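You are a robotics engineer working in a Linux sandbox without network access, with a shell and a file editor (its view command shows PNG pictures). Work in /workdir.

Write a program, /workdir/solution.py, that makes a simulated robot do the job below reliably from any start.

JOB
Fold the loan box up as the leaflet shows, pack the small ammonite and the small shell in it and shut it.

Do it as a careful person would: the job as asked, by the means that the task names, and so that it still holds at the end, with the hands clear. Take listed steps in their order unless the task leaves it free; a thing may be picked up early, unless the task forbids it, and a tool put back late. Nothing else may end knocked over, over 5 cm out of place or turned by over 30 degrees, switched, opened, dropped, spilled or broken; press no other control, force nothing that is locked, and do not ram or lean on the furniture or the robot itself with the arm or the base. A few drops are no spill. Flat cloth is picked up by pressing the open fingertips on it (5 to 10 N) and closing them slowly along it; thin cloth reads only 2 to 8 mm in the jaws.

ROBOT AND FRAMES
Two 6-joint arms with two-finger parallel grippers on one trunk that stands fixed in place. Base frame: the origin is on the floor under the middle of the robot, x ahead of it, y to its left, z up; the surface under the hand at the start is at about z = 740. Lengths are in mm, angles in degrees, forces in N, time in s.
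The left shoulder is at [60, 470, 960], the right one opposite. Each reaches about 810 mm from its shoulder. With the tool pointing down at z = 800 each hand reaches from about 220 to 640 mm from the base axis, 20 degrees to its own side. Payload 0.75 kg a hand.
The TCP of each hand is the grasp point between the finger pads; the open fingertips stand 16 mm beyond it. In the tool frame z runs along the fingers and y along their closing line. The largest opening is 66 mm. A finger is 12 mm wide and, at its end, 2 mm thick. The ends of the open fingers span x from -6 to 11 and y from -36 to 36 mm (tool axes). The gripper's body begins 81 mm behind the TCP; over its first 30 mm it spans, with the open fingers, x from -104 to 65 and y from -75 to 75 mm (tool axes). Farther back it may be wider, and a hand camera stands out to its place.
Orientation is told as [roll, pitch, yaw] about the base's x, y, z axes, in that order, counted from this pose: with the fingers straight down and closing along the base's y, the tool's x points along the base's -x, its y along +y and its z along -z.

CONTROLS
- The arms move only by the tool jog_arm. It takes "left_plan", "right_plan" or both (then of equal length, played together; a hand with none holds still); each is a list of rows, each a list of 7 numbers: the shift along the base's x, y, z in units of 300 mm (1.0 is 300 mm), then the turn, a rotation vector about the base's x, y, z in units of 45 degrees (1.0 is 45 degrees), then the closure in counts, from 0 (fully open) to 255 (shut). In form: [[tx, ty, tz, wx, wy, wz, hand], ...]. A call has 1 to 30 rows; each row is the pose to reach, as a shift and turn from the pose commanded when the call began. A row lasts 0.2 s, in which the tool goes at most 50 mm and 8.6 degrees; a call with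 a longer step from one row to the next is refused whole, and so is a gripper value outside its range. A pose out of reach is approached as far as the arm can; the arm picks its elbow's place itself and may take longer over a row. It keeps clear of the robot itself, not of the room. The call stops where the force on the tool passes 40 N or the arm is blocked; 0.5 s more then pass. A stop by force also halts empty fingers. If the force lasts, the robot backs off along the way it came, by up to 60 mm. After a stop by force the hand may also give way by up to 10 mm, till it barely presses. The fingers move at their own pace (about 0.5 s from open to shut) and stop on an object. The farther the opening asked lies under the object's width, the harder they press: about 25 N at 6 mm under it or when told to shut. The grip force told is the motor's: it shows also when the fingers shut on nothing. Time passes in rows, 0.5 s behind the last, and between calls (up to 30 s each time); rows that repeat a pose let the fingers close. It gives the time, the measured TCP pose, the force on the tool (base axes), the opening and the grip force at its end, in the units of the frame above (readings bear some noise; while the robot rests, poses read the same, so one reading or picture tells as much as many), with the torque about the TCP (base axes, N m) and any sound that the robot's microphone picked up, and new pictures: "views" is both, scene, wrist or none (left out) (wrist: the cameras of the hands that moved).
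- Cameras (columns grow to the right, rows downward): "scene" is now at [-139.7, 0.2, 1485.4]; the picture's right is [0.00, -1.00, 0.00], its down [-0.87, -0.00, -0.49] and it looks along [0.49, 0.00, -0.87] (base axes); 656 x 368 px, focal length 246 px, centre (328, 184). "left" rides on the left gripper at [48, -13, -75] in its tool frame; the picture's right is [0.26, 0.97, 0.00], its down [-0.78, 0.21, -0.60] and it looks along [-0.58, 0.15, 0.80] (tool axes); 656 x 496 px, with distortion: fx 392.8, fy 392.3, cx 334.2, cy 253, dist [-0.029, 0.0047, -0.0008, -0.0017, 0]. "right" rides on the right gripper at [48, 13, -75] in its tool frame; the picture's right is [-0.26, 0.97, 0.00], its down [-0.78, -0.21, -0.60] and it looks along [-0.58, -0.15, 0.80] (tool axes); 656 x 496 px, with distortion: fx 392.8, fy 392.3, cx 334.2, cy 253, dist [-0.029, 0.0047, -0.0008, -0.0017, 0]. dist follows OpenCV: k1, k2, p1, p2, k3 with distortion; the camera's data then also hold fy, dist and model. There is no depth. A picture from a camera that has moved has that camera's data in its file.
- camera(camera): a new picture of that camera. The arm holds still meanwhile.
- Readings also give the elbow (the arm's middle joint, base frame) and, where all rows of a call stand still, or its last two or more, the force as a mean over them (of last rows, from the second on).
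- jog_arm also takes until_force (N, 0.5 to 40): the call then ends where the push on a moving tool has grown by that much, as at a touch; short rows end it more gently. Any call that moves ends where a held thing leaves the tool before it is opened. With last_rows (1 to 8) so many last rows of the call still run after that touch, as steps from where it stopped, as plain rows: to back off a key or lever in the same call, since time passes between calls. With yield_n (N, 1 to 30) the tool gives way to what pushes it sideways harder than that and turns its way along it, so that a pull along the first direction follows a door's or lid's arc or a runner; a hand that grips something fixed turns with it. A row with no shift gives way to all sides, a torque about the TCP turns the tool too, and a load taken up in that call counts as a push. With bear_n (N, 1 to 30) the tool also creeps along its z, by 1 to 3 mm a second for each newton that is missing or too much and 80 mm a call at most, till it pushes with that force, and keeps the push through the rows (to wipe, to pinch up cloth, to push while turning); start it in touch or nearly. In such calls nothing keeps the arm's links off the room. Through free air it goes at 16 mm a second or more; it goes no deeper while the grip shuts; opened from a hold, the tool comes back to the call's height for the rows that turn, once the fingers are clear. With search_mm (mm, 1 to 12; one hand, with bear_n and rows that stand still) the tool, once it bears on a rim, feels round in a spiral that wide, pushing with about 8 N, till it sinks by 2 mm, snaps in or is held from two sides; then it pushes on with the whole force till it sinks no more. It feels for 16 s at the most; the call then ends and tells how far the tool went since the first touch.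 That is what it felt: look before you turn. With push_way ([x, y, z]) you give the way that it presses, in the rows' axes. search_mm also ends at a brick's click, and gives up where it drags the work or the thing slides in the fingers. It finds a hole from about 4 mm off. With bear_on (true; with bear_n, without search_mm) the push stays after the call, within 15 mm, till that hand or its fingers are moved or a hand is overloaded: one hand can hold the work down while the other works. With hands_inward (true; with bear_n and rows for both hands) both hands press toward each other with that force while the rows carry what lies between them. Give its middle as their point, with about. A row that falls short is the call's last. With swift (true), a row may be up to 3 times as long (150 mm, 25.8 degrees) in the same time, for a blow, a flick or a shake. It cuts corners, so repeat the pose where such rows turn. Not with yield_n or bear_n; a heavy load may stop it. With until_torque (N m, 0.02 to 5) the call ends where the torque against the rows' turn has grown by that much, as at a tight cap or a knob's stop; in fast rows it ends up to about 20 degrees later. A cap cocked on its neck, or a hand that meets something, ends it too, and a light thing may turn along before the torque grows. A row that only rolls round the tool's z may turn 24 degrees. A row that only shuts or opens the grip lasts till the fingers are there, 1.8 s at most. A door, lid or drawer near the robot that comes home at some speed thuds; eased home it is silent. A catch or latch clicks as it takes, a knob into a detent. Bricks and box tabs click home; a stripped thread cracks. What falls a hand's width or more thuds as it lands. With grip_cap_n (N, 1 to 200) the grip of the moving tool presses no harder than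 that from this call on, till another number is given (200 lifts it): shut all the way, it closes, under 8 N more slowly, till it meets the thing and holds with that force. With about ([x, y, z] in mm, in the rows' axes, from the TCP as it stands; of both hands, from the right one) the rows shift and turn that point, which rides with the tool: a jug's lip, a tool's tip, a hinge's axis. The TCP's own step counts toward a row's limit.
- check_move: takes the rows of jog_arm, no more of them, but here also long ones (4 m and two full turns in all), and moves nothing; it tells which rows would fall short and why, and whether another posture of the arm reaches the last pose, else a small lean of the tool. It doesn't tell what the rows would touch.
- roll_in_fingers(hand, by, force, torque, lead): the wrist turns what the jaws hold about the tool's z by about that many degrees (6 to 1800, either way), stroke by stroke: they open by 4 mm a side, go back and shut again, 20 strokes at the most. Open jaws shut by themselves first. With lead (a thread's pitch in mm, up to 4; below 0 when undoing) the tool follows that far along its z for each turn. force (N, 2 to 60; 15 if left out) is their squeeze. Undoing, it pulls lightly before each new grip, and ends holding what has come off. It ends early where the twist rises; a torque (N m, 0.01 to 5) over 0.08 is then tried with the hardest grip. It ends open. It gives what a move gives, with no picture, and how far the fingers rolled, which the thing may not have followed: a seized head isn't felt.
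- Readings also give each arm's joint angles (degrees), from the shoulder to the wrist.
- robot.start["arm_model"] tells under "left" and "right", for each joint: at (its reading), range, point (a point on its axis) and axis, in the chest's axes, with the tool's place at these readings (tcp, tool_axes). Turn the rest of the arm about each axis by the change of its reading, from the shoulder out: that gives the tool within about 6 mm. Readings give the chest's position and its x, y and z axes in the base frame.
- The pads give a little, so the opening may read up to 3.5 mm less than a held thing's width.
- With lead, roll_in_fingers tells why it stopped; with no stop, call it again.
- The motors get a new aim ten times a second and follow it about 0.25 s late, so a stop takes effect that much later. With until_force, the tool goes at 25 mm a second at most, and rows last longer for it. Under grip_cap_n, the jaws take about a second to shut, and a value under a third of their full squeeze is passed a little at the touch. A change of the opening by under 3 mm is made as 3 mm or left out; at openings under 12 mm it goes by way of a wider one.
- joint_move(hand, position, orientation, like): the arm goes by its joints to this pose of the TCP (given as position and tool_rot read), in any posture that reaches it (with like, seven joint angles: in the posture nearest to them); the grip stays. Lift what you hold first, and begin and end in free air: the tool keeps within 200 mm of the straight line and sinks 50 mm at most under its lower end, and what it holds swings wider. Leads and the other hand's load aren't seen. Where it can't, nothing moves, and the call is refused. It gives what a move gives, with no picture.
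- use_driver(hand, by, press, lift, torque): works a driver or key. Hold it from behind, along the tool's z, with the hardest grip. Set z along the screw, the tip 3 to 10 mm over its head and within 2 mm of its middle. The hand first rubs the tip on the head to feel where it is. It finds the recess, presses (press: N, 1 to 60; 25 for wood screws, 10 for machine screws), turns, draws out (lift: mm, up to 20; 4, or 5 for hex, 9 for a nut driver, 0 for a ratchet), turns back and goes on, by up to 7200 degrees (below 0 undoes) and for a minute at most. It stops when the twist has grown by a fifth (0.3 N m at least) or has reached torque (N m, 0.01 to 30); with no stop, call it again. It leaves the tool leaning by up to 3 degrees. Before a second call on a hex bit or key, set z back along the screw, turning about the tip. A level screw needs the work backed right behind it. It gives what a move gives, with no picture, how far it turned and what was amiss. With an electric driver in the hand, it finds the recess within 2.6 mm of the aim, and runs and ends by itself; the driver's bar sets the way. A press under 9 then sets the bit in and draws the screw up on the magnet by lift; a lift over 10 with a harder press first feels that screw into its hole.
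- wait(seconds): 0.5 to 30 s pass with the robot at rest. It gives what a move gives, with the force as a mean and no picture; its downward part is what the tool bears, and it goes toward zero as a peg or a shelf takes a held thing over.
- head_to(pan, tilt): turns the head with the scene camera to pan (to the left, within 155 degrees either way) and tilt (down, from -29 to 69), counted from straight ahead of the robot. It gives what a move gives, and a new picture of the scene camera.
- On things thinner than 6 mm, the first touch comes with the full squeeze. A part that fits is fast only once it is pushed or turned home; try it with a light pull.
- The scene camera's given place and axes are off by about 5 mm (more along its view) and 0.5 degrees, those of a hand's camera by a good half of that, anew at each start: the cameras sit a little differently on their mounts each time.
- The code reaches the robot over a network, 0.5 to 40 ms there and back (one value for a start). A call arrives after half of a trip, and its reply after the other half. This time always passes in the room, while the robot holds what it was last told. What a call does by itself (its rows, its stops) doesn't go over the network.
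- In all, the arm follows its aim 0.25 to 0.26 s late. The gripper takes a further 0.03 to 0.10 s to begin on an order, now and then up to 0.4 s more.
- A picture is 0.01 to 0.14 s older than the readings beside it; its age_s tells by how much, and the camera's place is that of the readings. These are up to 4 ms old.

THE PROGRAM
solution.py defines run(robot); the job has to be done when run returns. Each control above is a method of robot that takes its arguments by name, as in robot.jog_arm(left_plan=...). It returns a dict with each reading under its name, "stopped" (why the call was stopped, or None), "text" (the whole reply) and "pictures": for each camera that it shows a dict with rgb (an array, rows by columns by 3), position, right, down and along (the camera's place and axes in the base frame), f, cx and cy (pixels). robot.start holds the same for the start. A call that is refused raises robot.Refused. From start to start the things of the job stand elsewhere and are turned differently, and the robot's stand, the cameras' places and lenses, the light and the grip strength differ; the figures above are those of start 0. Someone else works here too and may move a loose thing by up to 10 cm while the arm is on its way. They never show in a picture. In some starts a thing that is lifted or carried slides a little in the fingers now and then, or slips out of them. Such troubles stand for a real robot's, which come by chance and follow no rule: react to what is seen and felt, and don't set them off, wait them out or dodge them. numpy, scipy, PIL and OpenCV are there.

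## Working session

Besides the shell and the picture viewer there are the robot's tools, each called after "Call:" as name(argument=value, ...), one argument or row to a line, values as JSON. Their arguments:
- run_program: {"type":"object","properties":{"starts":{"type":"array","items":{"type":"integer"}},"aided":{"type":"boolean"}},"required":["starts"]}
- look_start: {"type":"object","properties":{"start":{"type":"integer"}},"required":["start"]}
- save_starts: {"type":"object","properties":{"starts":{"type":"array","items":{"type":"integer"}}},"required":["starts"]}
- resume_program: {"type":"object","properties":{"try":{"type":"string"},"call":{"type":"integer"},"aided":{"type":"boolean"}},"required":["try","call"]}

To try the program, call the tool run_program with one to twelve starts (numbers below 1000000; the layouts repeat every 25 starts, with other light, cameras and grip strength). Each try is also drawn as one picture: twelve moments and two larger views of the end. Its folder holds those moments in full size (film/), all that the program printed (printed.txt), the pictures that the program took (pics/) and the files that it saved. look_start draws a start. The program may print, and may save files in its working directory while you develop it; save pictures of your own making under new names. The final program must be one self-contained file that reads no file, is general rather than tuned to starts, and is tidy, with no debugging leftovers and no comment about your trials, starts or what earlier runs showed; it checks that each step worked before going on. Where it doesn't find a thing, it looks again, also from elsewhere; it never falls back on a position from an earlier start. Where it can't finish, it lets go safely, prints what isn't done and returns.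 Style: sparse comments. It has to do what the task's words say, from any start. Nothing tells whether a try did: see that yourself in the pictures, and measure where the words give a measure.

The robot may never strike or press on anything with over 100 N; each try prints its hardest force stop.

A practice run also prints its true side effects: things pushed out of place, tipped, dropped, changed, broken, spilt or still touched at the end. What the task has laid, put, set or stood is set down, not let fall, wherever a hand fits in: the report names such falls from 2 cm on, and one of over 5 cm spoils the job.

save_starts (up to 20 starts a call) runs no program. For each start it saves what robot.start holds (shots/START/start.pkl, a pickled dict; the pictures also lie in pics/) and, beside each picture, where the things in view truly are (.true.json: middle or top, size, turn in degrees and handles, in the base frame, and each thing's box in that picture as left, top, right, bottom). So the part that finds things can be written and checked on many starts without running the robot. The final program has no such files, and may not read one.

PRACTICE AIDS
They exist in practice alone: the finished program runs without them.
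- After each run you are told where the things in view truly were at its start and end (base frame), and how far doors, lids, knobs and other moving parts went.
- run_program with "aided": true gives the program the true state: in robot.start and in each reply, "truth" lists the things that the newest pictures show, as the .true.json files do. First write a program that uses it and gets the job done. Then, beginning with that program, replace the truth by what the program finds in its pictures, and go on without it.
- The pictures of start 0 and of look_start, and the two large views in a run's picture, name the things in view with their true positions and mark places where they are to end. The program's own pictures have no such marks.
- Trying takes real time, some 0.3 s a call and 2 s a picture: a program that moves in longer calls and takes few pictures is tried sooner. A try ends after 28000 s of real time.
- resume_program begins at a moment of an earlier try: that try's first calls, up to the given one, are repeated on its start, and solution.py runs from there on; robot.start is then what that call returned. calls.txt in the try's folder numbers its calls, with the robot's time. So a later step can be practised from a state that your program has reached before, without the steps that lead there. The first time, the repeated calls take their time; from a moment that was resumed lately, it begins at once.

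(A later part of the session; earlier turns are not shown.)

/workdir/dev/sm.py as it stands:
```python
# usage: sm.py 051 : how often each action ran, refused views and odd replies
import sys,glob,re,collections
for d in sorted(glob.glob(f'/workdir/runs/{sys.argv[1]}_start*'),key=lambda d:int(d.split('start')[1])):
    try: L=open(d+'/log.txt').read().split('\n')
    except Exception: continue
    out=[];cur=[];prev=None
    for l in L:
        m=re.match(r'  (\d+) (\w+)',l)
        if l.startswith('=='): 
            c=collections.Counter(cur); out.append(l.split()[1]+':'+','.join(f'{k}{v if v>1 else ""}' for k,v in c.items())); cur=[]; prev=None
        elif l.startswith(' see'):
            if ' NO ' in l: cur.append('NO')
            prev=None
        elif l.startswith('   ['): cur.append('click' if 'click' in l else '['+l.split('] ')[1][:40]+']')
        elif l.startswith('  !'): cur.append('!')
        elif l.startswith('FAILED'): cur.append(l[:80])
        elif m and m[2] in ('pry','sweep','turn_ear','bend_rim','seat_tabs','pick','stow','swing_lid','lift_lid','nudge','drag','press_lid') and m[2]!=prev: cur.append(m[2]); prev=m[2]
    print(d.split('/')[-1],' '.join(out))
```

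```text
truly, parts that move: loan box right back ear turns from 90 (shut) to 0 (open) degrees: 0 at the start, -13 to 149.5 on the way, 89.6 at the end; loan box inner wall turns from 90 (shut) to 0 (open) degrees: 0 at the start, 0 to 113.5 on the way, 98.3 at the end; loan box right lid wing turns from 90 (shut) to 0 (open) degrees: 0 at the start, 0 to 154.8 on the way, 90.2 at the end; loan box back wall turns from 90 (shut) to 0 (open) degrees: -0 at the start, -1.5 to 90.5 on the way, 87.4 at the end; loan box wall top turns from 90 (shut) to 0 (open) degrees: -0 at the start, -0.1 to 99.4 on the way, 80.8 at the end; loan box right side turns from 90 (shut) to 0 (open) degrees: -0 at the start, -0 to 140.8 on the way, 89.2 at the end; loan box lid turns from 90 (shut) to 0 (open) degrees: -0 at the start, -0.2 to 92.4 on the way, 92.4 at the end; loan box front wall turns from 90 (shut) to 0 (open) degrees: -0 at the start, -2.7 to 91.1 on the way, 89.5 at the end
== s10 call 588 t=1257

start 44: the program ran to its end; ended at 1212 s after 541 calls; force stops 0; side effects: none; picture: runs/059_start44/film.png
truly, at the start (base frame, mm): loan box middle [388.0, -184.0, 741.0], turned -164.0 degrees; small ammonite middle [450.0, 83.0, 751.0], turned 82.0 degrees; loan box inside top [389.0, -186.0, 743.0], turned -164.0 degrees; small shell middle [532.0, 149.0, 751.0], turned 141.0 degrees; loan box back wall middle [415.0, -274.0, 741.0], turned to -0.0 degrees (shut 90.0, open 0.0); loan box lid middle [440.0, -359.0, 741.0], turned to -0.0 degrees (shut 90.0, open 0.0); loan box right back ear middle [313.0, -304.0, 741.0], turned to 0.0 degrees (shut 90.0, open 0.0); loan box right lid wing middle [349.0, -389.0, 741.0], turned to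 0.0 degrees (shut 90.0, open 0.0); loan box left back ear middle [516.0, -244.0, 741.0], turned to 0.0 degrees (shut 90.0, open 0.0); loan box inner wall middle [346.0, -41.0, 741.0], turned to 0.0 degrees (shut 90.0, open 0.0); loan box right side middle [286.0, -214.0, 741.0], turned to -0.0 degrees (shut 90.0, open 0.0); loan box left lid wing middle [532.0, -335.0, 741.0], turned to 0.0 degrees (shut 90.0, open 0.0); loan box wall top middle [354.0, -68.0, 741.0], turned to -0.0 degrees (shut 90.0, open 0.0); loan box left side middle [490.0, -154.0, 741.0], turned to -0.0 degrees (shut 90.0, open 0.0); loan box lid flap middle [463.0, -440.0, 741.0], turned to 0.0 degrees (shut 90.0, open 0.0); loan box front wall middle [362.0, -94.0, 741.0], turned to -0.0 degrees (shut 90.0, open 0.0)
truly, at the end (base frame, mm): loan box middle [353.0, 107.0, 741.0], turned -179.0 degrees; loan box wall top middle [351.0, 173.0, 791.0], turned to 81.1 degrees (shut 90.0, open 0.0); girdle plate middle [470.0, 628.0, 801.0], turned 0.0 degrees; loan box front wall middle [351.0, 177.0, 766.0], turned to 89.5 degrees (shut 90.0, open 0.0); loan box right front ear middle [299.0, 172.0, 766.0], turned to 89.6 degrees (shut 90.0, open 0.0); loan box inner wall middle [351.0, 170.0, 767.0], turned to 98.0 degrees (shut 90.0, open 0.0); loan box lid flap middle [351.0, 165.0, 770.0], turned to 87.1 degrees (shut 90.0, open 0.0); girdle plate middle [470.0, 673.0, 801.0], turned 0.0 degrees; skull middle [315.0, 702.0, 752.0], turned -90.0 degrees; girdle holder middle [470.0, 650.0, 750.0], turned -90.0 degrees; loan box lid middle [353.0, 100.0, 790.0], turned to 92.5 degrees (shut 90.0, open 0.0); loan box right lid wing middle [276.0, 102.0, 772.0], turned to 91.4 degrees (shut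 90.0, open 0.0); loan box right side middle [271.0, 106.0, 766.0], turned to 89.2 degrees (shut 90.0, open 0.0); loan box left side middle [434.0, 109.0, 766.0], turned to 89.2 degrees (shut 90.0, open 0.0); loan box right back ear middle [300.0, 40.0, 766.0], turned to 89.6 degrees (shut 90.0, open 0.0); loan box back wall middle [354.0, 37.0, 766.0], turned to 87.4 degrees (shut 90.0, open 0.0)
truly, parts that move: loan box back wall turns from 90 (shut) to 0 (open) degrees: -0 at the start, -1.3 to 90.5 on the way, 87.4 at the end; loan box lid turns from 90 (shut) to 0 (open) degrees: -0 at the start, -0.3 to 92.6 on the way, 92.5 at the end; loan box right back ear turns from 90 (shut) to 0 (open) degrees: 0 at the start, -15.6 to 149.6 on the way, 89.6 at the end; loan box right lid wing turns from 90 (shut) to 0 (open) degrees: 0 at the start, 0 to 158 on the way, 91.4 at the end; loan box left back ear turns from 90 (shut) to 0 (open) degrees: 0 at the start, -3.1 to 146.1 on the way, 89.5 at the end; loan box inner wall turns from 90 (shut) to 0 (open) degrees: 0 at the start, 0 to 110.4 on the way, 98 at the end; loan box right side turns from 90 (shut) to 0 (open) degrees: -0 at the start, -0 to 141.8 on the way, 89.2 at the end; loan box left lid wing turns from 90 (shut) to 0 (open) degrees: 0 at the start, 0 to 162.2 on the way, 94.1 at the end
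== s10 call 539 t=1204

start 20: the program ran to its end; ended at 1170 s after 513 calls; force stops 0; side effects: none; picture: runs/059_start20/film.png
truly, at the start (base frame, mm): loan box middle [301.0, -240.0, 741.0], turned 152.0 degrees; small ammonite middle [393.0, 13.0, 751.0], turned -108.0 degrees; loan box inside top [301.0, -242.0, 743.0], turned 152.0 degrees; small shell middle [286.0, 118.0, 751.0], turned -23.0 degrees; loan box inner wall middle [373.0, -109.0, 741.0], turned to 0.0 degrees (shut 90.0, open 0.0); loan box left back ear middle [350.0, -373.0, 741.0], turned to 0.0 degrees (shut 90.0, open 0.0); loan box wall top middle [359.0, -133.0, 741.0], turned to -0.0 degrees (shut 90.0, open 0.0); loan box left side middle [395.0, -291.0, 741.0], turned to -0.0 degrees (shut 90.0, open 0.0); loan box right front ear middle [253.0, -106.0, 741.0], turned to -0.0 degrees (shut 90.0, open 0.0); loan box front wall middle [346.0, -158.0, 741.0], turned to -0.0 degrees (shut 90.0, open 0.0); loan box left lid wing middle [297.0, -449.0, 741.0], turned to 0.0 degrees (shut 90.0, open 0.0); loan box left front ear middle [440.0, -207.0, 741.0], turned to -0.0 degrees (shut 90.0, open 0.0); loan box back wall middle [257.0, -323.0, 741.0], turned to -0.0 degrees (shut 90.0, open 0.0); loan box lid middle [215.0, -401.0, 741.0], turned to -0.0 degrees (shut 90.0, open 0.0); loan box right side middle [208.0, -190.0, 741.0], turned to -0.0 degrees (shut 90.0, open 0.0); box leaflet middle [693.0, -249.0, 873.0], turned -108.0 degrees
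truly, at the end (base frame, mm): loan box middle [350.0, 108.0, 741.0], turned -180.0 degrees; girdle plate middle [370.0, 578.0, 801.0], turned 0.0 degrees; girdle plate middle [370.0, 623.0, 801.0], turned 0.0 degrees; girdle holder middle [370.0, 600.0, 750.0], turned -90.0 degrees; loan box wall top middle [350.0, 174.0, 791.0], turned to 88.8 degrees (shut 90.0, open 0.0); skull middle [215.0, 652.0, 752.0], turned -90.0 degrees; loan box right front ear middle [297.0, 174.0, 766.0], turned to 89.6 degrees (shut 90.0, open 0.0); loan box front wall middle [350.0, 178.0, 766.0], turned to 89.4 degrees (shut 90.0, open 0.0); loan box inner wall middle [350.0, 171.0, 766.0], turned to 90.3 degrees (shut 90.0, open 0.0); loan box lid flap middle [350.0, 166.0, 770.0], turned to 87.0 degrees (shut 90.0, open 0.0); loan box lid middle [350.0, 101.0, 790.0], turned to 92.6 degrees (shut 90.0, open 0.0); loan box right side middle [268.0, 108.0, 766.0], turned to 89.2 degrees (shut 90.0, open 0.0); loan box right lid wing middle [273.0, 104.0, 772.0], turned to 90.7 degrees (shut 90.0, open 0.0); loan box left lid wing middle [426.0, 104.0, 772.0], turned to 92.1 degrees (shut 90.0, open 0.0); loan box left side middle [432.0, 109.0, 766.0], turned to 89.2 degrees (shut 90.0, open 0.0); narrow tail bone middle [210.0, 788.0, 772.0], turned 0.0 degrees
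truly, parts that move: loan box inner wall turns from 90 (shut) to 0 (open) degrees: 0 at the start, 0 to 111.5 on the way, 90.3 at the end; loan box left back ear turns from 90 (shut) to 0 (open) degrees: 0 at the start, -4.6 to 147.9 on the way, 89.4 at the end; loan box wall top turns from 90 (shut) to 0 (open) degrees: -0 at the start, -0.1 to 93.2 on the way, 88.8 at the end; loan box left side turns from 90 (shut) to 0 (open) degrees: -0 at the start, -0 to 136.8 on the way, 89.2 at the end; loan box right front ear turns from 90 (shut) to 0 (open) degrees: -0 at the start, -17 to 149.2 on the way, 89.6 at the end; loan box front wall turns from 90 (shut) to 0 (open) degrees: -0 at the start, -1.1 to 91.2 on the way, 89.4 at the end; loan box left lid wing turns from 90 (shut) to 0 (open) degrees: 0 at the start, 0 to 158.2 on the way, 92.1 at the end; loan box left front ear turns from 90 (shut) to 0 (open) degrees: -0 at the start, -4.7 to 147.2 on the way, 89.6 at the end
== s10 call 511 t=1162

start 21: the program ran to its end; ended at 1115 s after 509 calls; force stops 0; side effects: none; picture: runs/059_start21/film.png
truly, at the start (base frame, mm): loan box middle [312.0, -139.0, 741.0], turned -170.0 degrees; small ammonite middle [502.0, 131.0, 751.0], turned 180.0 degrees; loan box inside top [312.0, -141.0, 743.0], turned -170.0 degrees; small shell middle [287.0, 142.0, 751.0], turned 12.0 degrees; loan box inner wall middle [286.0, 8.0, 741.0], turned to 0.0 degrees (shut 90.0, open 0.0); loan box back wall middle [328.0, -231.0, 741.0], turned to -0.0 degrees (shut 90.0, open 0.0); loan box wall top middle [290.0, -19.0, 741.0], turned to -0.0 degrees (shut 90.0, open 0.0); loan box left back ear middle [432.0, -212.0, 741.0], turned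 to 0.0 degrees (shut 90.0, open 0.0); loan box left front ear middle [399.0, -27.0, 741.0], turned to -0.0 degrees (shut 90.0, open 0.0); loan box front wall middle [295.0, -46.0, 741.0], turned to -0.0 degrees (shut 90.0, open 0.0); loan box lid middle [343.0, -318.0, 741.0], turned to -0.0 degrees (shut 90.0, open 0.0); loan box left side middle [416.0, -120.0, 741.0], turned to -0.0 degrees (shut 90.0, open 0.0); loan box left lid wing middle [438.0, -305.0, 741.0], turned to 0.0 degrees (shut 90.0, open 0.0); loan box right back ear middle [223.0, -249.0, 741.0], turned to 0.0 degrees (shut 90.0, open 0.0); loan box right lid wing middle [250.0, -338.0, 741.0], turned to 0.0 degrees (shut 90.0, open 0.0); loan box right side middle [207.0, -157.0, 741.0], turned to -0.0 degrees (shut 90.0, open 0.0)
truly, at the end (base frame, mm): loan box middle [350.0, 112.0, 741.0], turned -179.0 degrees; girdle plate middle [370.0, 628.0, 801.0], turned 0.0 degrees; girdle plate middle [370.0, 673.0, 801.0], turned 0.0 degrees; loan box wall top middle [349.0, 178.0, 791.0], turned to 89.4 degrees (shut 90.0, open 0.0); girdle holder middle [370.0, 650.0, 750.0], turned -90.0 degrees; loan box front wall middle [349.0, 182.0, 766.0], turned to 89.4 degrees (shut 90.0, open 0.0); loan box right front ear middle [296.0, 177.0, 766.0], turned to 89.6 degrees (shut 90.0, open 0.0); loan box inner wall middle [349.0, 174.0, 766.0], turned to 89.8 degrees (shut 90.0, open 0.0); loan box lid flap middle [349.0, 170.0, 770.0], turned to 87.0 degrees (shut 90.0, open 0.0); skull middle [215.0, 702.0, 752.0], turned -90.0 degrees; loan box lid middle [350.0, 105.0, 790.0], turned to 92.6 degrees (shut 90.0, open 0.0); loan box right lid wing middle [274.0, 107.0, 772.0], turned to 91.9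 degrees (shut 90.0, open 0.0); loan box right side middle [268.0, 111.0, 766.0], turned to 89.2 degrees (shut 90.0, open 0.0); loan box left side middle [432.0, 114.0, 766.0], turned to 89.2 degrees (shut 90.0, open 0.0); loan box right back ear middle [297.0, 45.0, 766.0], turned to 89.4 degrees (shut 90.0, open 0.0); loan box back wall middle [351.0, 42.0, 766.0], turned to 87.4 degrees (shut 90.0, open 0.0)
truly, parts that move: loan box inner wall turns from 90 (shut) to 0 (open) degrees: 0 at the start, 0 to 111.1 on the way, 89.8 at the end; loan box back wall turns from 90 (shut) to 0 (open) degrees: -0 at the start, -1.6 to 90.5 on the way, 87.4 at the end; loan box wall top turns from 90 (shut) to 0 (open) degrees: -0 at the start, -0.1 to 96.3 on the way, 89.4 at the end; loan box left back ear turns from 90 (shut) to 0 (open) degrees: 0 at the start, -6.5 to 149 on the way, 89.4 at the end; loan box left front ear turns from 90 (shut) to 0 (open) degrees: -0 at the start, -6.5 to 148.8 on the way, 89.6 at the end; loan box front wall turns from 90 (shut) to 0 (open) degrees: -0 at the start, -1.8 to 91 on the way, 89.4 at the end; loan box lid turns from 90 (shut) to 0 (open) degrees: -0 at the start, -0.3 to 92.6 on the way, 92.6 at the end; loan box left side turns from 90 (shut) to 0 (open) degrees: -0 at the start, -0 to 137.7 on the way, 89.2 at the end
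== s10 call 507 t=1107

start 22: the program ran to its end; ended at 1178 s after 537 calls; force stops 0; side effects: none; picture: runs/059_start22/film.png
truly, at the start (base frame, mm): loan box middle [401.0, -141.0, 741.0], turned -165.0 degrees; small ammonite middle [516.0, 196.0, 751.0], turned -52.0 degrees; loan box inside top [401.0, -143.0, 743.0], turned -165.0 degrees; small shell middle [423.0, 180.0, 751.0], turned -3.0 degrees; loan box right side middle [298.0, -168.0, 741.0], turned to -0.0 degrees (shut 90.0, open 0.0); loan box right front ear middle [274.0, -77.0, 741.0], turned to -0.0 degrees (shut 90.0, open 0.0); loan box front wall middle [377.0, -50.0, 741.0], turned to -0.0 degrees (shut 90.0, open 0.0); loan box wall top middle [369.0, -24.0, 741.0], turned to -0.0 degrees (shut 90.0, open 0.0); loan box inner wall middle [362.0, 3.0, 741.0], turned to 0.0 degrees (shut 90.0, open 0.0); loan box right back ear middle [322.0, -259.0, 741.0], turned to 0.0 degrees (shut 90.0, open 0.0); loan box back wall middle [425.0, -232.0, 741.0], turned to -0.0 degrees (shut 90.0, open 0.0); loan box left side middle [503.0, -114.0, 741.0], turned to -0.0 degrees (shut 90.0, open 0.0); loan box left front ear middle [479.0, -22.0, 741.0], turned to -0.0 degrees (shut 90.0, open 0.0); loan box left back ear middle [527.0, -204.0, 741.0], turned to 0.0 degrees (shut 90.0, open 0.0); loan box right lid wing middle [356.0, -345.0, 741.0], turned to 0.0 degrees (shut 90.0, open 0.0); loan box lid middle [448.0, -317.0, 741.0], turned to -0.0 degrees (shut 90.0, open 0.0)
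truly, at the end (base frame, mm): loan box middle [357.0, 106.0, 741.0], turned 179.0 degrees; loan box wall top middle [358.0, 172.0, 791.0], turned to 83.7 degrees (shut 90.0, open 0.0); loan box right front ear middle [305.0, 173.0, 766.0], turned to 89.6 degrees (shut 90.0, open 0.0); girdle plate middle [420.0, 678.0, 801.0], turned 0.0 degrees; loan box front wall middle [358.0, 176.0, 766.0], turned to 89.4 degrees (shut 90.0, open 0.0); loan box inner wall middle [358.0, 169.0, 767.0], turned to 95.4 degrees (shut 90.0, open 0.0); loan box lid flap middle [358.0, 164.0, 770.0], turned to 87.0 degrees (shut 90.0, open 0.0); girdle plate middle [420.0, 723.0, 801.0], turned 0.0 degrees; girdle holder middle [420.0, 700.0, 750.0], turned -90.0 degrees; loan box lid middle [356.0, 99.0, 790.0], turned to 92.6 degrees (shut 90.0, open 0.0); loan box right side middle [275.0, 108.0, 766.0], turned to 89.2 degrees (shut 90.0, open 0.0); loan box right lid wing middle [280.0, 104.0, 772.0], turned to 91.6 degrees (shut 90.0, open 0.0); skull middle [265.0, 752.0, 752.0], turned -90.0 degrees; loan box left side middle [438.0, 105.0, 766.0], turned to 89.2 degrees (shut 90.0, open 0.0); loan box right back ear middle [301.0, 41.0, 766.0], turned to 89.4 degrees (shut 90.0, open 0.0); loan box back wall middle [355.0, 36.0, 766.0], turned to 87.4 degrees (shut 90.0, open 0.0)
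truly, parts that move: loan box right side turns from 90 (shut) to 0 (open) degrees: -0 at the start, -0 to 141.5 on the way, 89.2 at the end; loan box right front ear turns from 90 (shut) to 0 (open) degrees: -0 at the start, -14.5 to 150.1 on the way, 89.6 at the end; loan box front wall turns from 90 (shut) to 0 (open) degrees: -0 at the start, -3.3 to 91.3 on the way, 89.4 at the end; loan box wall top turns from 90 (shut) to 0 (open) degrees: -0 at the start, -0.1 to 83.9 on the way, 83.7 at the end; loan box inner wall turns from 90 (shut) to 0 (open) degrees: 0 at the start, 0 to 116.5 on the way, 95.4 at the end; loan box right back ear turns from 90 (shut) to 0 (open) degrees: 0 at the start, -14.5 to 149.2 on the way, 89.4 at the end; loan box back wall turns from 90 (shut) to 0 (open) degrees: -0 at the start, -1.4 to 90.5 on the way, 87.4 at the end; loan box left side turns from 90 (shut) to 0 (open) degrees: -0 at the start, -0 to 137 on the way, 89.2 at the end
== s10 call 535 t=1171

start 23: the program ran to its end; ended at 1258 s after 571 calls; force stops 0; side effects: none; picture: runs/059_start23/film.png
truly, at the start (base frame, mm): loan box middle [358.0, -119.0, 741.0], turned -156.0 degrees; small ammonite middle [390.0, 88.0, 751.0], turned 67.0 degrees; loan box inside top [358.0, -121.0, 743.0], turned -156.0 degrees; small shell middle [515.0, 119.0, 751.0], turned 16.0 degrees; loan box back wall middle [396.0, -205.0, 741.0], turned to -0.0 degrees (shut 90.0, open 0.0); loan box right back ear middle [299.0, -248.0, 741.0], turned to 0.0 degrees (shut 90.0, open 0.0); loan box right side middle [261.0, -163.0, 741.0], turned to -0.0 degrees (shut 90.0, open 0.0); loan box lid middle [433.0, -285.0, 741.0], turned to -0.0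 degrees (shut 90.0, open 0.0); loan box right lid wing middle [347.0, -327.0, 741.0], turned to 0.0 degrees (shut 90.0, open 0.0); loan box left back ear middle [493.0, -160.0, 741.0], turned to 0.0 degrees (shut 90.0, open 0.0); loan box left side middle [454.0, -75.0, 741.0], turned to -0.0 degrees (shut 90.0, open 0.0); loan box left lid wing middle [521.0, -249.0, 741.0], turned to 0.0 degrees (shut 90.0, open 0.0); loan box front wall middle [319.0, -34.0, 741.0], turned to -0.0 degrees (shut 90.0, open 0.0); loan box right front ear middle [222.0, -76.0, 741.0], turned to -0.0 degrees (shut 90.0, open 0.0); loan box lid flap middle [467.0, -362.0, 741.0], turned to 0.0 degrees (shut 90.0, open 0.0); loan box wall top middle [307.0, -8.0, 741.0], turned to -0.0 degrees (shut 90.0, open 0.0)
truly, at the end (base frame, mm): loan box middle [344.0, 105.0, 741.0], turned -180.0 degrees; girdle plate middle [420.0, 628.0, 801.0], turned 0.0 degrees; loan box wall top middle [344.0, 171.0, 791.0], turned to 82.0 degrees (shut 90.0, open 0.0); loan box right front ear middle [292.0, 171.0, 766.0], turned to 89.6 degrees (shut 90.0, open 0.0); loan box front wall middle [344.0, 175.0, 766.0], turned to 89.5 degrees (shut 90.0, open 0.0); girdle plate middle [420.0, 673.0, 801.0], turned 0.0 degrees; loan box inner wall middle [344.0, 167.0, 767.0], turned to 97.1 degrees (shut 90.0, open 0.0); loan box lid flap middle [344.0, 163.0, 770.0], turned to 87.1 degrees (shut 90.0, open 0.0); girdle holder middle [420.0, 650.0, 750.0], turned -90.0 degrees; skull middle [265.0, 702.0, 752.0], turned -90.0 degrees; loan box lid middle [344.0, 98.0, 790.0], turned to 92.6 degrees (shut 90.0, open 0.0); loan box right side middle [262.0, 105.0, 766.0], turned to 89.2 degrees (shut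 90.0, open 0.0); loan box right lid wing middle [268.0, 101.0, 772.0], turned to 90.7 degrees (shut 90.0, open 0.0); loan box left side middle [426.0, 105.0, 766.0], turned to 89.2 degrees (shut 90.0, open 0.0); loan box right back ear middle [290.0, 39.0, 766.0], turned to 89.6 degrees (shut 90.0, open 0.0); loan box back wall middle [344.0, 35.0, 766.0], turned to 87.4 degrees (shut 90.0, open 0.0)
truly, parts that move: loan box back wall turns from 90 (shut) to 0 (open) degrees: -0 at the start, -1.4 to 90.5 on the way, 87.4 at the end; loan box right back ear turns from 90 (shut) to 0 (open) degrees: 0 at the start, -14.7 to 149.5 on the way, 89.6 at the end; loan box right side turns from 90 (shut) to 0 (open) degrees: -0 at the start, -0 to 141.6 on the way, 89.2 at the end; loan box lid turns from 90 (shut) to 0 (open) degrees: -0 at the start, -0.1 to 92.6 on the way, 92.6 at the end; loan box right lid wing turns from 90 (shut) to 0 (open) degrees: 0 at the start, 0 to 155.9 on the way, 90.7 at the end; loan box left back ear turns from 90 (shut) to 0 (open) degrees: 0 at the start, -5 to 149 on the way, 89.5 at the end; loan box left side turns from 90 (shut) to 0 (open) degrees: -0 at the start, -0 to 137 on the way, 89.2 at the end; loan box left lid wing turns from 90 (shut) to 0 (open) degrees: 0 at the start, 0 to 161 on the way, 93.4 at the end
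== s10 call 569 t=1250

start 24: the program ran to its end; ended at 1089 s after 488 calls; force stops 0; side effects: none; picture: runs/059_start24/film.png
truly, at the start (base frame, mm): loan box middle [358.0, 67.0, 741.0], turned -165.0 degrees; small ammonite middle [508.0, 311.0, 751.0], turned -34.0 degrees; loan box inside top [358.0, 66.0, 743.0], turned -165.0 degrees; small shell middle [267.0, 336.0, 751.0], turned -38.0 degrees; loan box right side middle [255.0, 39.0, 741.0], turned to -0.0 degrees (shut 90.0, open 0.0); loan box right back ear middle [280.0, -51.0, 741.0], turned to 0.0 degrees (shut 90.0, open 0.0); loan box right front ear middle [230.0, 131.0, 741.0], turned to -0.0 degrees (shut 90.0, open 0.0); loan box back wall middle [382.0, -23.0, 741.0], turned to -0.0 degrees (shut 90.0, open 0.0); loan box front wall middle [333.0, 158.0, 741.0], turned to -0.0 degrees (shut 90.0, open 0.0); loan box wall top middle [326.0, 185.0, 741.0], turned to -0.0 degrees (shut 90.0, open 0.0); loan box right lid wing middle [314.0, -137.0, 741.0], turned to 0.0 degrees (shut 90.0, open 0.0); loan box inner wall middle [319.0, 211.0, 741.0], turned to 0.0 degrees (shut 90.0, open 0.0); loan box left side middle [460.0, 95.0, 741.0], turned to -0.0 degrees (shut 90.0, open 0.0); loan box lid middle [405.0, -109.0, 741.0], turned to -0.0 degrees (shut 90.0, open 0.0); loan box left back ear middle [484.0, 5.0, 741.0], turned to 0.0 degrees (shut 90.0, open 0.0); loan box left front ear middle [435.0, 187.0, 741.0], turned to -0.0 degrees (shut 90.0, open 0.0)
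truly, at the end (base frame, mm): loan box middle [352.0, 117.0, 741.0], turned -179.0 degrees; loan box wall top middle [350.0, 183.0, 791.0], turned to 83.0 degrees (shut 90.0, open 0.0); loan box right front ear middle [298.0, 182.0, 766.0], turned to 89.6 degrees (shut 90.0, open 0.0); loan box front wall middle [350.0, 187.0, 766.0], turned to 89.4 degrees (shut 90.0, open 0.0); loan box inner wall middle [350.0, 179.0, 767.0], turned to 96.1 degrees (shut 90.0, open 0.0); loan box lid flap middle [350.0, 175.0, 771.0], turned to 87.1 degrees (shut 90.0, open 0.0); loan box lid middle [352.0, 110.0, 791.0], turned to 92.5 degrees (shut 90.0, open 0.0); loan box right side middle [270.0, 116.0, 766.0], turned to 89.2 degrees (shut 90.0, open 0.0); loan box right lid wing middle [275.0, 112.0, 772.0], turned to 90.0 degrees (shut 90.0, open 0.0); loan box left side middle [433.0, 119.0, 766.0], turned to 89.2 degrees (shut 90.0, open 0.0); girdle plate middle [420.0, 778.0, 801.0], turned 0.0 degrees; loan box back wall middle [353.0, 47.0, 766.0], turned to 87.4 degrees (shut 90.0, open 0.0); girdle plate middle [420.0, 823.0, 801.0], turned 0.0 degrees; girdle holder middle [420.0, 800.0, 750.0], turned -90.0 degrees
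truly, parts that move: loan box right side turns from 90 (shut) to 0 (open) degrees: -0 at the start, -0 to 143.6 on the way, 89.2 at the end; loan box right back ear turns from 90 (shut) to 0 (open) degrees: 0 at the start, -20.7 to 149.9 on the way, 89.5 at the end; loan box right front ear turns from 90 (shut) to 0 (open) degrees: -0 at the start, -20.7 to 150.1 on the way, 89.6 at the end; loan box back wall turns from 90 (shut) to 0 (open) degrees: -0 at the start, -2.1 to 90.5 on the way, 87.4 at the end; loan box front wall turns from 90 (shut) to 0 (open) degrees: -0 at the start, -0.9 to 90.9 on the way, 89.4 at the end; loan box wall top turns from 90 (shut) to 0 (open) degrees: -0 at the start, -0.1 to 83.2 on the way, 83 at the end; loan box right lid wing turns from 90 (shut) to 0 (open) degrees: 0 at the start, 0 to 154.5 on the way, 90 at the end; loan box inner wall turns from 90 (shut) to 0 (open) degrees: 0 at the start, 0 to 116.7 on the way, 96.1 at the end
== s10 call 486 t=1082
```

```bash
cd /workdir; python3 dev/sm.py 059 | cut -c1-420; tail -45 runs/059_start3/log.txt | cut -c1-220
```

```text
059_start3 s1: s2:pick s3:drag2,NO8 end:pry7,sweep7,drag,NO3,FAILED Trouble('the near side does not stay up')
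059_start20 s1:! s2:pick s3:drag2 s4:pry2,sweep2,drag s5:drag2,turn_ear4 s6:pry,sweep s7:bend_rim,seat_tabs,click s8:drag2,pry3,sweep3 s9:drag,pick3,stow2 s10:lift_lid,swing_lid
059_start21 s1: s2:pick s3:drag s4:pry2,sweep2,drag s5:drag2,turn_ear4 s6:pry,sweep s7:bend_rim,seat_tabs,click s8:drag2,pry3,sweep3 s9:pick2,stow2 s10:lift_lid,swing_lid
059_start22 s1: s2:pick s3:drag2 s4:pry2,sweep2,drag s5:drag2,turn_ear4 s6:pry,sweep s7:bend_rim,seat_tabs,click s8:drag2,pry3,sweep3 s9:drag4,pick2,stow2 s10:lift_lid,swing_lid
059_start23 s1: s2:pick s3:drag2,NO s4:pry2,sweep2,drag3 s5:drag2,turn_ear4 s6:pry,sweep s7:bend_rim,[stopped in row 2 (left hand): the held t],seat_tabs2,click s8:drag4,pry4,sweep4 s9:pick2,stow2 s10:lift_lid,swing_lid
059_start24 s1: s2: s3:drag s4:pry2,sweep2,drag s5:drag2,turn_ear4 s6:pry,sweep s7:bend_rim,seat_tabs,click s8:drag2,pry3,sweep3 s9:drag,pick2,stow2 s10:lift_lid,swing_lid
059_start39 s1: s2:pick s3:drag s4:pry2,sweep2,drag s5:drag2,turn_ear4 s6:pry,sweep s7:bend_rim,[stopped in row 20 (left hand): the held ],seat_tabs,click,NO end:drag9,FAILED Trouble('the box does not follow the fingers')
059_start40 s1:NO4 s2:pick s3:drag2 s4:pry2,sweep2,drag2 s5:drag2,turn_ear4 s6:pry,sweep s7:bend_rim,[stopped in row 4 (left hand): the held t],seat_tabs,click s8:drag3,pry3,sweep3 s9:pick2,stow2 s10:lift_lid,swing_lid
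059_start41 s1:NO7 s2:pick s3:drag s4:pry2,sweep2,drag s5:drag,turn_ear4 s6:pry,sweep s7:bend_rim,seat_tabs,click s8:drag2,pry3,sweep3 s9:pick2,stow2 s10:lift_lid,swing_lid
059_start42 s1: s2:pick s3:drag2 s4:pry2,sweep2,drag s5:drag2,turn_ear4 s6:pry,sweep s7:bend_rim,[stopped in row 2 (left hand): the held t]3,seat_tabs,click s8:drag2,pry3,sweep3 s9:drag,pick2,stow2 s10:lift_lid,swing_lid
059_start43 s1: s2:pick s3:drag2 s4:pry2,sweep2,drag2 s5:drag2,turn_ear4 s6:pry,sweep s7:bend_rim,seat_tabs3,click s8:drag4,pry3,sweep3 s9:pick2,stow2 s10:lift_lid,swing_lid
059_start44 s1: s2:pick s3:drag2,NO5 s4:pry2,sweep2,drag s5:drag,turn_ear4 s6:pry,sweep s7:bend_rim,[stopped in row 2 (left hand): the held t]3,seat_tabs2,click s8:drag3,pry3,sweep3 s9:pick3,stow2 s10:lift_lid,swing_lid
  206 pry   r tip[106.1  -3.2   9.6] e[-0.5  1.4 -1.3] F[1.9 2.2 1.8] g66.1
  207 pry   r tip[106.6  -3.8   9.8] e[-0.1  0.8 -1.1] F[-0.9 -2.9 -2. ] g66.1
  208 pry   r tip[106.3  -3.8   9.6] e[-0.4  0.9 -1.3] F[-1.1 -2.5 -2.3] g66.1
  209 pry   r tip[106.3  -3.8   9.6] e[-0.4  0.9 -1.3] F[-1.2 -1.5 -1.4] g66.1
  210 pry   r tip[107.2  -2.1  -2.4] e[ 2.5  2.5 -8.2] F[1.2 1.3 3.5] g66.1
  211 pry   l tip[-42.6 -12.5   4. ] e[ 3.2 -1.  -0.7] F[-8.   1.  25.3] g18.5 r tip[42.3 21.6 31.1] e[-31.3  25.5 -17.5] F[ 0.  -0.4 -0.7] g66.1
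  212 pry   l tip[-42.7 -12.8   4. ] e[ 3.1 -1.2 -0.8] F[ 2.  -3.4 24.7] g18.5 r tip[86.9 -6.4 57. ] e[ 1.9 -1.6  0. ] F[-1.7 -2.6 -1.6] g66.1
  213 sweep   r tip[105.3  -5.2  10.4] e[ 0.1 -0.4  0.3] F[-0.8 -0.   1. ] g66.1
  214 sweep   r tip[39.1  2.3 17.9] e[-6.2  6.8 -7.4] F[2.7 2.6 1.8] g14.0
  216 sweep   r tip[66.6 -5.7 39.5] e[-0.5 -1.  -1.4] F[-2.5 -4.1 -1.7] g55.1
  217 sweep   r tip[72.7 -4.1 85.3] e[ 0.6  0.7 -0.5] F[-0.5  0.7 -1.2] g55.1
 see219 r 30 ok 162 210 4 box[-7.2  1.9] 0.8 NS=21~8(0) NFE=-2~1(0) NBE=-5~1(0)
 see221 r 30 ok 144 176 7 box[-6.3  1.3] 0.7 NS=43~4(0) NBE=-5~1(0)
 see223 r 30 ok 141 224 2 box[-6.1  1.2] 0.9 NS=31~4(0) NBE=-5~1(0)
 see225 r 30 ok 215 245 12 box[-6.8  1.7] 0.9 NS=17~2(0) NBE=-6~1(0)
  226 travel   r tip[107.5  -3.7   7.1] e[ 0.9  0.9 -3.7] F[-0.3 -0.1  1. ] g66.1
  227 pry   r tip[107.4  -3.7   8.6] e[ 0.8  0.9 -2.2] F[-0.4 -1.3 -1.8] g66.1
  228 pry   r tip[106.8  -4.4  10.2] e[ 0.2  0.3 -0.7] F[-2.2 -3.  -2.2] g66.1
  229 pry   r tip[107.6   0.1  -1.8] e[ 2.9  4.5 -7.6] F[1.6 1.9 2.8] g66.1
  230 pry   l tip[-42.8 -12.    4. ] e[ 3.1 -0.7 -0.7] F[-8.2  1.1 25.3] g18.5 r tip[40.7 25.4 30. ] e[-32.8  29.2 -18.6] F[ 0.4  0.  -0.8] g66.1
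  231 pry   l tip[-43.  -12.4   3.9] e[ 3.  -1.1 -0.8] F[ 2.7 -0.4 25.3] g18.5 r tip[87.6 -5.1 56.7] e[ 2.6 -0.4 -0.2] F[-1.9 -3.2 -0.7] g66.1
  232 sweep   r tip[103.3  -4.6  11.1] e[-1.8  0.   1. ] F[0.1 0.  0.6] g66.1
  233 sweep   r tip[39.4  3.2 19.4] e[-5.9  7.7 -5.8] F[1.9 3.7 1.2] g14.0
  235 sweep   r tip[67.  -4.5 41.3] e[-0.1  0.2  0.4] F[-1.6 -3.7 -1.5] g55.3
  236 sweep   r tip[70.7 -4.2 85.7] e[-1.4  0.5 -0.2] F[-0.6  0.3 -1.7] g55.3
 see238 r 30 ok 169 209 5 box[-7.1  1.5] 0.8 NS=20~8(0) NFE=-2~1(0) NBE=-5~1(0)
 see240 r 30 ok 126 174 7 box[-6.3  1.2] 0.7 NS=41~4(0) NBE=-5~1(0)
 see242 r 30 ok 192 220 67 box[-8.2  2.1] 1.4 NS=29~4(0) NBE=-5~1(0)
 see244 r 30 ok 221 248 10 box[-7.1  1.8] 0.9 NS=17~2(0) NBE=-5~1(0)
  245 travel   r tip[109.4  -2.4   8.9] e[ 2.8  2.2 -1.9] F[-1.   0.1  1. ] g64.3
  246 pry   r tip[108.7  -2.5   8.1] e[ 2.1  2.1 -2.7] F[0.7 3.4 0.1] g64.3
  247 pry   r tip[106.6  -4.5  10.8] e[ 0.   0.1 -0.1] F[-0.2  0.8 -0.9] g64.3
  248 pry   r tip[106.6  -1.9  -2.3] e[ 1.9  2.5 -8.1] F[2.3 0.4 4.7] g64.3
  249 pry   l tip[-42.7 -12.    4.1] e[ 3.5 -0.8 -0.6] F[-7.6  2.  22.7] g18.5 r tip[38.5 26.3 26.2] e[-35.1  29.9 -22.4] F[ 0.2  1.1 -0.9] g64.3
  250 pry   l tip[-42.8 -12.4   4. ] e[ 3.5 -1.1 -0.7] F[ 1.9 -2.3 24.6] g18.5 r tip[87.5 -4.1 55.1] e[ 2.5  0.6 -1.8] F[-1.9 -4.2 -1.3] g64.3
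  251 sweep   r tip[104.9  -4.9   8.5] e[-0.3 -0.2 -1.6] F[-0.1 -0.4  1.1] g64.3
  252 sweep   r tip[38.8  2.  16.3] e[-6.6  6.4 -9. ] F[2.  2.8 1. ] g14.2
  254 sweep   r tip[66.7 -3.4 37.4] e[-0.4  1.3 -3.5] F[-3.4 -2.6 -1.2] g55.3
  255 sweep   r tip[71.4 -4.9 83.5] e[-0.7 -0.2 -2.4] F[-0.6  0.4 -1.5] g55.3
 see257 r 30 ok 165 209 5 box[-7.4  1.5] 0.9 NS=19~9(0) NFE=-1~4(0) NBE=-5~1(0)
 see259 r 30 ok 128 173 4 box[-6.7  1.6] 0.7 NS=44~4(0) NFE=9~4(0) NBE=-5~1(0)
 see261 r 30 ok 183 218 77 box[-8.4  2.3] 1.4 NS=32~4(0) NFE=9~4(0) NBE=-5~1(0)
 see263 r 30 ok 212 242 12 box[-7.4  1.6] 0.9 NS=18~2(0) NFE=18~4(0) NBE=-5~1(0)
FAILED Trouble('the near side does not stay up')
== end call 263 t=590
```

```bash
cd /workdir && sed -n '/== s7/,$p' runs/059_start39/log.txt | cut -c1-220 | tail -50
```

```text
  294 travel  <89.4 85.5 93.7 tab 7.4,-0.7 G26.6> 
  295 drag box=(386,105,-174) <89.4 85.5 93.7 tab 7.4,-0.7 G25.8> 
  296 travel  <89.4 85.5 93.7 tab 7.4,-0.7 G25.8> 
 see297 r 30 ok 217 218 14 box[2.9 5.6] 0.0 top=90~3(86) inner=90~3(94) FBE=91~3(86)
  298 travel  <89.4 85.5 93.7 tab 7.4,-0.7 G25.7> 
  299 travel  <89.4 85.5 93.7 tab 7.4,-0.7 G25.5> 
  300 travel  <89.4 85.5 93.7 tab 7.4,-0.7 G25.8> 
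  301 drag  <89.4 85.5 93.7 tab 7.4,-0.7 G25.5> 
  302 travel  <89.4 85.5 93.7 tab 7.4,-0.7 G25.8> 
 see303 r 30 ok 217 218 13 box[3.2 6.1] 0.0 top=90~3(86) inner=90~3(94) FBE=91~3(86)
  304 travel  <89.4 85.5 93.7 tab 7.4,-0.7 G25.9> 
  305 travel  <89.4 85.5 93.7 tab 7.4,-0.7 G25.8> 
  306 travel  <89.4 85.5 93.7 tab 7.4,-0.7 G25.8> 
  307 drag  <89.4 85.5 93.7 tab 7.4,-0.7 G25.5> 
  308 travel  <89.4 85.5 93.7 tab 7.4,-0.7 G26.5> 
 see309 r 30 ok 217 217 11 box[4.1 5.9] -0.4 top=90~3(86) inner=90~3(94) FBE=91~3(86)
  310 travel  <89.4 85.5 93.7 tab 7.4,-0.7 G26.2> 
  311 travel  <89.4 85.5 93.7 tab 7.4,-0.7 G26.3> 
  312 travel  <89.4 85.5 93.7 tab 7.4,-0.7 G26.1> 
  313 drag  <89.4 85.5 93.7 tab 7.4,-0.7 G25.8> 
  314 travel  <89.4 85.5 93.7 tab 7.4,-0.7 G25.6> 
 see315 r 30 ok 214 215 10 box[4.5 6.1] -0.6 top=90~3(86) inner=90~3(94) FBE=91~3(86)
  316 travel  <89.4 85.5 93.7 tab 7.4,-0.7 G25.9> 
  317 travel  <89.4 85.5 93.7 tab 7.4,-0.7 G26.5> 
  318 travel  <89.4 85.5 93.7 tab 7.4,-0.7 G25.3> 
  319 drag  <89.4 85.5 93.7 tab 7.4,-0.7 G25.8> 
  320 drag  <89.4 85.5 93.7 tab 7.4,-0.7 G25.1> 
  321 drag box=(388,106,-175) <89.4 85.5 93.7 tab 7.4,-0.7 G25.6> 
  322 travel  <89.4 85.5 93.7 tab 7.4,-0.7 G25.6> 
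 see323 r 30 ok 214 214 9 box[4.2 6.3] 0.1 top=90~3(86) inner=90~3(94) FBE=91~3(86)
  324 travel  <89.4 85.5 93.7 tab 7.4,-0.7 G26.1> 
  325 travel  <89.4 85.5 93.7 tab 7.4,-0.7 G25.5> 
  326 travel  <89.4 85.5 93.7 tab 7.4,-0.7 G25.8> 
  327 drag box=(387,108,-175) <89.4 85.5 93.7 tab 7.4,-0.7 G25.1> 
  328 travel  <89.4 85.5 93.7 tab 7.4,-0.7 G25.3> 
 see329 r 30 ok 210 210 8 box[5.4 5.6] 0.0 top=90~3(86) inner=90~3(94) FBE=91~3(86)
  330 travel  <89.4 85.5 93.7 tab 7.4,-0.7 G26.1> 
  331 travel  <89.4 85.5 93.7 tab 7.4,-0.7 G26.1> 
  332 travel  <89.4 85.5 93.7 tab 7.4,-0.7 G26.1> 
  333 drag  <89.4 85.4 93.7 tab 7.5,-0.7 G25.9> 
  334 travel  <89.4 85.4 93.7 tab 7.5,-0.7 G26.1> 
 see335 r 30 ok 211 210 7 box[5.2 5.3] -0.3 top=90~3(85) inner=90~3(94) FBE=91~3(86)
  336 travel  <89.4 85.4 93.7 tab 7.5,-0.7 G25.7> 
  337 travel  <89.4 85.4 93.7 tab 7.5,-0.7 G26.5> 
  338 travel  <89.4 85.4 93.7 tab 7.5,-0.7 G25.9> 
  339 drag  <89.4 85.4 93.7 tab 7.5,-0.7 G26.3> 
  340 travel  <89.4 85.4 93.7 tab 7.5,-0.7 G26.3> 
 see341 r 30 ok 211 210 7 box[4.9 5.4] -0.4 top=90~3(85) inner=90~3(94) FBE=91~3(86)
FAILED Trouble('the box does not follow the fingers')
== end call 341 t=809
```

```bash
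cd /workdir && grep -E "^ see|==" runs/059_start3/log.txt | cut -c1-130 | head -60; ls runs/059_start3/pics | grep png | tr '\n' ' '; cat dev/st.py dev/mosaic.py
```

```text
 see3 s 0 ok 284 439 1 box[-10.4  -2.6] -0.2
 see5 l 60 ok 144 217 0 box[-9.5 -2. ] -0.2
 see7 l 60 ok 172 210 6 box[-8.9 -2.2] -0.3
 see9 l 60 ok 120 141 0 box[-9.1 -2.3] -0.2
 see11 l 60 ok 167 172 1 box[-8.9 -2.1] -0.3
 see13 l 60 ok 115 133 0 box[-9.  -2.1] -0.2
 see15 l 60 ok 92 141 1 box[-8.9 -2.2] -0.3
 see17 l 60 ok 44 73 0 box[-8.8 -2.2] -0.3
 see21 r 60 ok 140 224 3 box[-4.9 -0.8] -0.0
 see23 r 60 ok 72 102 1 box[-4.7  0.1] -0.0
 see25 r 60 ok 185 221 1 box[-4.7  0.3] -0.0
 see27 r 60 ok 181 224 3 box[-4.1  0.4] 0.1
 see30 r 60 ok 105 125 1 box[-4.   0.4] 0.1
 see32 r 60 ok 114 150 2 box[-3.9  0.3] 0.1
 see34 r 60 ok 125 128 0 box[-3.9  0.3] 0.1
== s1 call 35 t=82
== s2 call 49 t=104
 see51 r 30 ok 170 211 0 box[-3.8  0.5] 0.1
 see58 r 30 ok 217 263 12 box[-6.6  1. ] -0.0
 see65 r 30 ok 216 267 7 box[-6.9  0.8] 0.6
 see72 r 30 ok 221 269 3 box[-7.6  0.1] 0.1
 see75 r 60 ok 160 212 2 box[-7.4 -0.1] 0.1
 see77 r 60 ok 132 138 1 box[-7.5 -0. ] 0.1
 see79 r 60 ok 178 226 1 box[-7.4  0. ] 0.1
 see81 r 60 ok 125 151 1 box[-7.4 -0. ] 0.1
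 see84 r 60 ok 217 246 1 box[-7.4 -0.1] 0.1
 see86 r 60 ok 209 215 4 box[-7.4 -0.1] 0.1
 see88 r 60 ok 183 209 1 box[-7.4 -0.1] 0.1
 see92 l 60 ok 100 160 1 box[-7.3 -0.1] 0.0
 see94 l 60 ok 257 280 5 box[-7.3 -0.1] 0.1
 see96 l 60 ok 277 314 3 box[-7.4 -0. ] 0.1
 see98 l 60 ok 122 125 3 box[-7.4 -0. ] 0.1
 see100 l 60 ok 148 161 1 box[-7.4 -0. ] 0.1
 see102 l 60 NO 97 164 1 
 see102 l 30 NO 97 165 0 
 see102 l 130 NO 0 0 0 
 see102 l 50 NO 98 165 0 
 see104 l 60 NO 0 0 0 
 see104 l 30 NO 0 0 0 
 see104 l 130 NO 0 0 0 
 see104 l 50 NO 0 0 0 
== s3 call 105 t=255
 see114 r 30 ok 172 186 0 box[-7.2  0. ] 0.1
 see129 r 30 ok 170 194 2 box[-7.   1.2] 0.2 FS=80~0(80) FFE=-1~0(-1) FBE=1~0(-1)
 see139 r 30 ok 157 177 1 box[-7.   1.4] 0.9
 see145 r 30 ok 194 211 0 box[-6.9  1.4] 0.9
 see160 r 30 ok 171 209 5 box[-7.   1.2] 0.9 NS=21~8(0) NFE=-2~1(0) NBE=-5~1(0)
 see162 r 30 ok 132 178 6 box[-6.7  1.2] 0.8 NS=43~4(0) NBE=-5~1(0)
 see164 r 30 ok 183 214 74 box[-8.3  2.4] 1.6 NS=31~4(0) NBE=-5~1(0)
 see166 r 30 ok 217 243 12 box[-7.2  1.3] 1.0 NS=18~1(0) NBE=-5~1(0)
 see181 r 30 ok 171 209 5 box[-7.2  1.5] 0.9 NS=24~6(0) NFE=-3~1(0) NBE=-5~1(0)
 see183 r 30 NO 88 172 1 
 see183 r 130 NO 15 309 12 
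 see183 r 50 NO 83 187 9 
 see185 r 30 ok 211 228 16 box[-6.8  1.2] 1.1 NS=1~1(0) NBE=-4~1(0)
 see198 r 30 ok 168 208 5 box[-7.   1.6] 0.9 NS=20~8(0) NFE=-1~3(0) NBE=-5~1(0)
 see200 r 30 ok 124 171 6 box[-7.3  1.4] 0.8 NS=42~4(0) NFE=9~4(0) NBE=-5~1(0)
 see202 r 30 ok 187 226 69 box[-8.4  2.2] 1.5 NS=30~4(0) NFE=9~4(0) NBE=-5~1(0)
 see204 r 30 ok 214 247 9 box[-7.7  1.5] 1.0 NS=18~2(0) NFE=18~4(0) NBE=-5~1(0)
 see219 r 30 ok 162 210 4 box[-7.2  1.9] 0.8 NS=21~8(0) NFE=-2~1(0) NBE=-5~1(0)
000_left.png 000_right.png 000_scene.png 003_scene.png 006_left.png 008_left.png 011_left.png 014_left.png 016_left.png 019_left.png 021_left.png 027_right.png 029_right.png 032_right.png 034_right.png 038_right.png 041_right.png 043_right.png 046_scene.png 047_scene.png 049_left.png 062_scene.png 064_right.png 074_right.png 083_right.png 092_right.png 096_right.png 098_right.png 100_right.png 103_right.png 106_right.png 109_right.png 111_right.png 116_left.png 118_left.png 121_left.png 123_left.png 125_left.png 128_left.png 130_left.png 141_right.png 158_right.png 170_right.png 176_right.png 193_right.png 195_right.png 197_right.png 199_right.png 215_right.png 218_right.png 220_right.png 234_right.png 236_right.png 238_right.png 240_right.png 257_right.png 259_right.png 261_right.png 263_right.png 277_right.png 279_right.png 281_right.png 284_right.png 298_right.png 300_right.png 302_right.png 304_right.png # loads a saved job state
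exec(open('/workdir/dev/vw.py').read().replace("__name__=='__main__'","0"))
def thaw(o):
    if isinstance(o,tuple) and len(o)==3 and isinstance(o[0],str) and o[0]=='@':
        c=globals()[o[1]]; n=c.__new__(c); n.__dict__.update({k:thaw(v) for k,v in o[2].items()}); return n
    if isinstance(o,dict): return {k:thaw(v) for k,v in o.items()}
    if isinstance(o,(list,tuple)): return type(o)(map(thaw,o))
    return o
def state(f):
    J=thaw(pickle.load(open(f'/workdir/runs/{f}.pkl','rb'))[0]); J.rig.world=J.world; return J
def picture(w,f):
    d=json.load(open(f'/workdir/runs/{f}.json')); name=f.split('_')[-1]; d['rgb']=cv2.imread(f'/workdir/runs/{f}.png')[...,::-1]; r={}
    if name in HANDS:
        R=rot(rotvec(np.column_stack([d['right'],d['down'],d['along']])))@w.mount[name][1].T; p=vec(*d['position'])-R@w.mount[name][0]
        r={name+'_position':p,name+'_tool_rot':Rotation.from_matrix(R@DOWN).as_euler('xyz',degrees=True)}
    return View(name,{'pictures':{name:d}},r)
import sys; sys.path.insert(0,'dev')
from base import *; from kin import *; from top import proj
from scipy.ndimage import map_coordinates
from scipy.optimize import least_squares
HALF=[(0,-170),(28,-170),(28,-173),(62,-173),(62,-170),(77,-170),(79,-125),(81,-118),None,(83,-122),(116,-122),(128,-100),(128,-69),(130.6,-66),(130.6,66),(128,69),(128,100),(116,119),(83,119),None,(80,121),(92,128),(103,145),(113,173),(113,224),(80,237),None,(76,248),(65,286),(0,286)]
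SLOT=[(28,-61),(28,-57),(62,-57),(62,-61),(28,-61)]
def samples(lines,step=3):
    P=[];N=[];I=[]
    for li,l in enumerate(lines):
        for k,(a,b) in enumerate(zip(l,l[1:])):
            if a is None or b is None: continue
            a,b=np.array(a,float),np.array(b,float); L=np.linalg.norm(b-a)
            if L<6: continue
            t=(b-a)/L; n=np.array([t[1],-t[0]])
            for s in np.linspace(2,L-2,max(2,int(L/step))):
                for m in(1,-1): P.append([*((a+t*s)*[m,1]),0]); N.append([*(n*[m,1]),0]); I.append((li,k,s/L))
    return np.array(P),np.array(N),np.array(I)
def cam(c,x):
    R=Rot.from_rotvec(x[:3]/200).as_matrix(); d=dict(c)
    for k in('right','down','along'): d[k]=R@c[k]
    d['position']=c['position']+x[3:]; return d
def search(G,c,P,N,rng):
    s=np.arange(-rng,rng+.01,.5); u=proj(c,P); T=np.cross([0,0,1],N); t=proj(c,P+T*.5)-u; t/=np.linalg.norm(t,axis=1)[:,None]
    n=np.stack([t[:,1],-t[:,0]],1); n*=np.sign(((proj(c,P+N*.5)-u)*n).sum(1))[:,None]
    U=u[:,None]+n[:,None]*s[None,:,None]
    v=map_coordinates(G,[U[...,1],U[...,0]],order=1,cval=np.nan)
    g=v[:,:-4]-v[:,4:]; g[np.isnan(g)]=0
    k=np.clip(g.argmax(1),1,g.shape[1]-2); i=np.arange(len(k)); a,b,d=g[i,k-1],g[i,k],g[i,k+1]
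    off=s[k+2]+.5*np.clip(.5*(a-d)/np.minimum(a-2*b+d,-1e-6),-1,1)
    ok=(b>12)&((P-c['position'])@c['along']>40)
    return u+n*off[:,None],n,ok
def fit(c,P,N):
    rgb=c['rgb'].astype(np.float32); dark=cv2.dilate(cv2.morphologyEx((rgb[...,0]<60).astype(np.uint8),cv2.MORPH_OPEN,np.ones((9,9))),np.ones((9,9)))>0
    G1=cv2.GaussianBlur(600*(rgb[...,0]-rgb[...,2])/(rgb.sum(2)+30),(0,0),1.5); G2=rgb[...,0].copy(); G1[dark]=np.nan; G2[dark]=np.nan
    x=np.zeros(6)
    for G,rng,sc in[(G1,45,8),(G1,35,5),(G1,20,3),(G1,10,2),(G2,5,1),(G2,3,.5),(G2,3,.4)]:
        U,n,ok=search(G,cam(c,x),P,N,rng)
        f=lambda x:np.r_[((proj(cam(c,x),P[ok])-U[ok])*n[ok]).sum(1),x*.02*sc]
        s=least_squares(f,x,loss='cauchy',f_scale=sc); x=s.x
    return cam(c,x),np.median(np.abs(s.fun[:-6])),ok.sum(),(U,n,ok),dark
def inbox(c,P,z=742.):
    R=Rz(P[2]); d=dict(c); d['position']=R.T@(c['position']-[P[0],P[1],z])
    for k in('right','down','along'): d[k]=R.T@c[k]
    return d
if __name__=='__main__':
    P,N,I=samples([HALF,SLOT]); S=3
    Y,X=np.meshgrid(np.arange(-185,295,1/S),np.arange(-140,140,1/S)); W=np.stack([X,Y,X*0],-1); acc=0; wt=0; out=[]
    for st in(1,8):
        T=np.load('dev/truepose.npy')[st]
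        for r in pickle.load(open(f'runs/004_start{st}/log.pkl','rb')):
            if r['tag'] not in SIDE: continue
            c,e,n,_,dark=fit(inbox(r['pictures'][r['tag']],T),P,N); print(f'{e:.2f}/{n}',end=' ')
            if e>1.2 or n<150: continue
            uv=proj(c,W).astype(np.float32); D=(W-c['position'])@c['along']; uv[D<20]=-1
            w=cv2.remap((~dark).astype(np.float32),uv[...,0],uv[...,1],cv2.INTER_NEAREST)*(200/np.maximum(np.linalg.norm(W-c['position'],axis=2),50))**4
            acc=acc+w[...,None]*cv2.remap(c['rgb'][...,::-1],uv[...,0],uv[...,1],cv2.INTER_LINEAR); wt=wt+w
    acc=acc+acc[::-1]; wt=wt+wt[::-1]
    im=(acc/(wt[...,None]+1e-9)).astype(np.uint8); cv2.imwrite('mosaic.png',im)
    for p in P: im[int((p[0]+140)*S),int((p[1]+185)*S)]=(0,0,255)
    cv2.imwrite('m.png',im)
```

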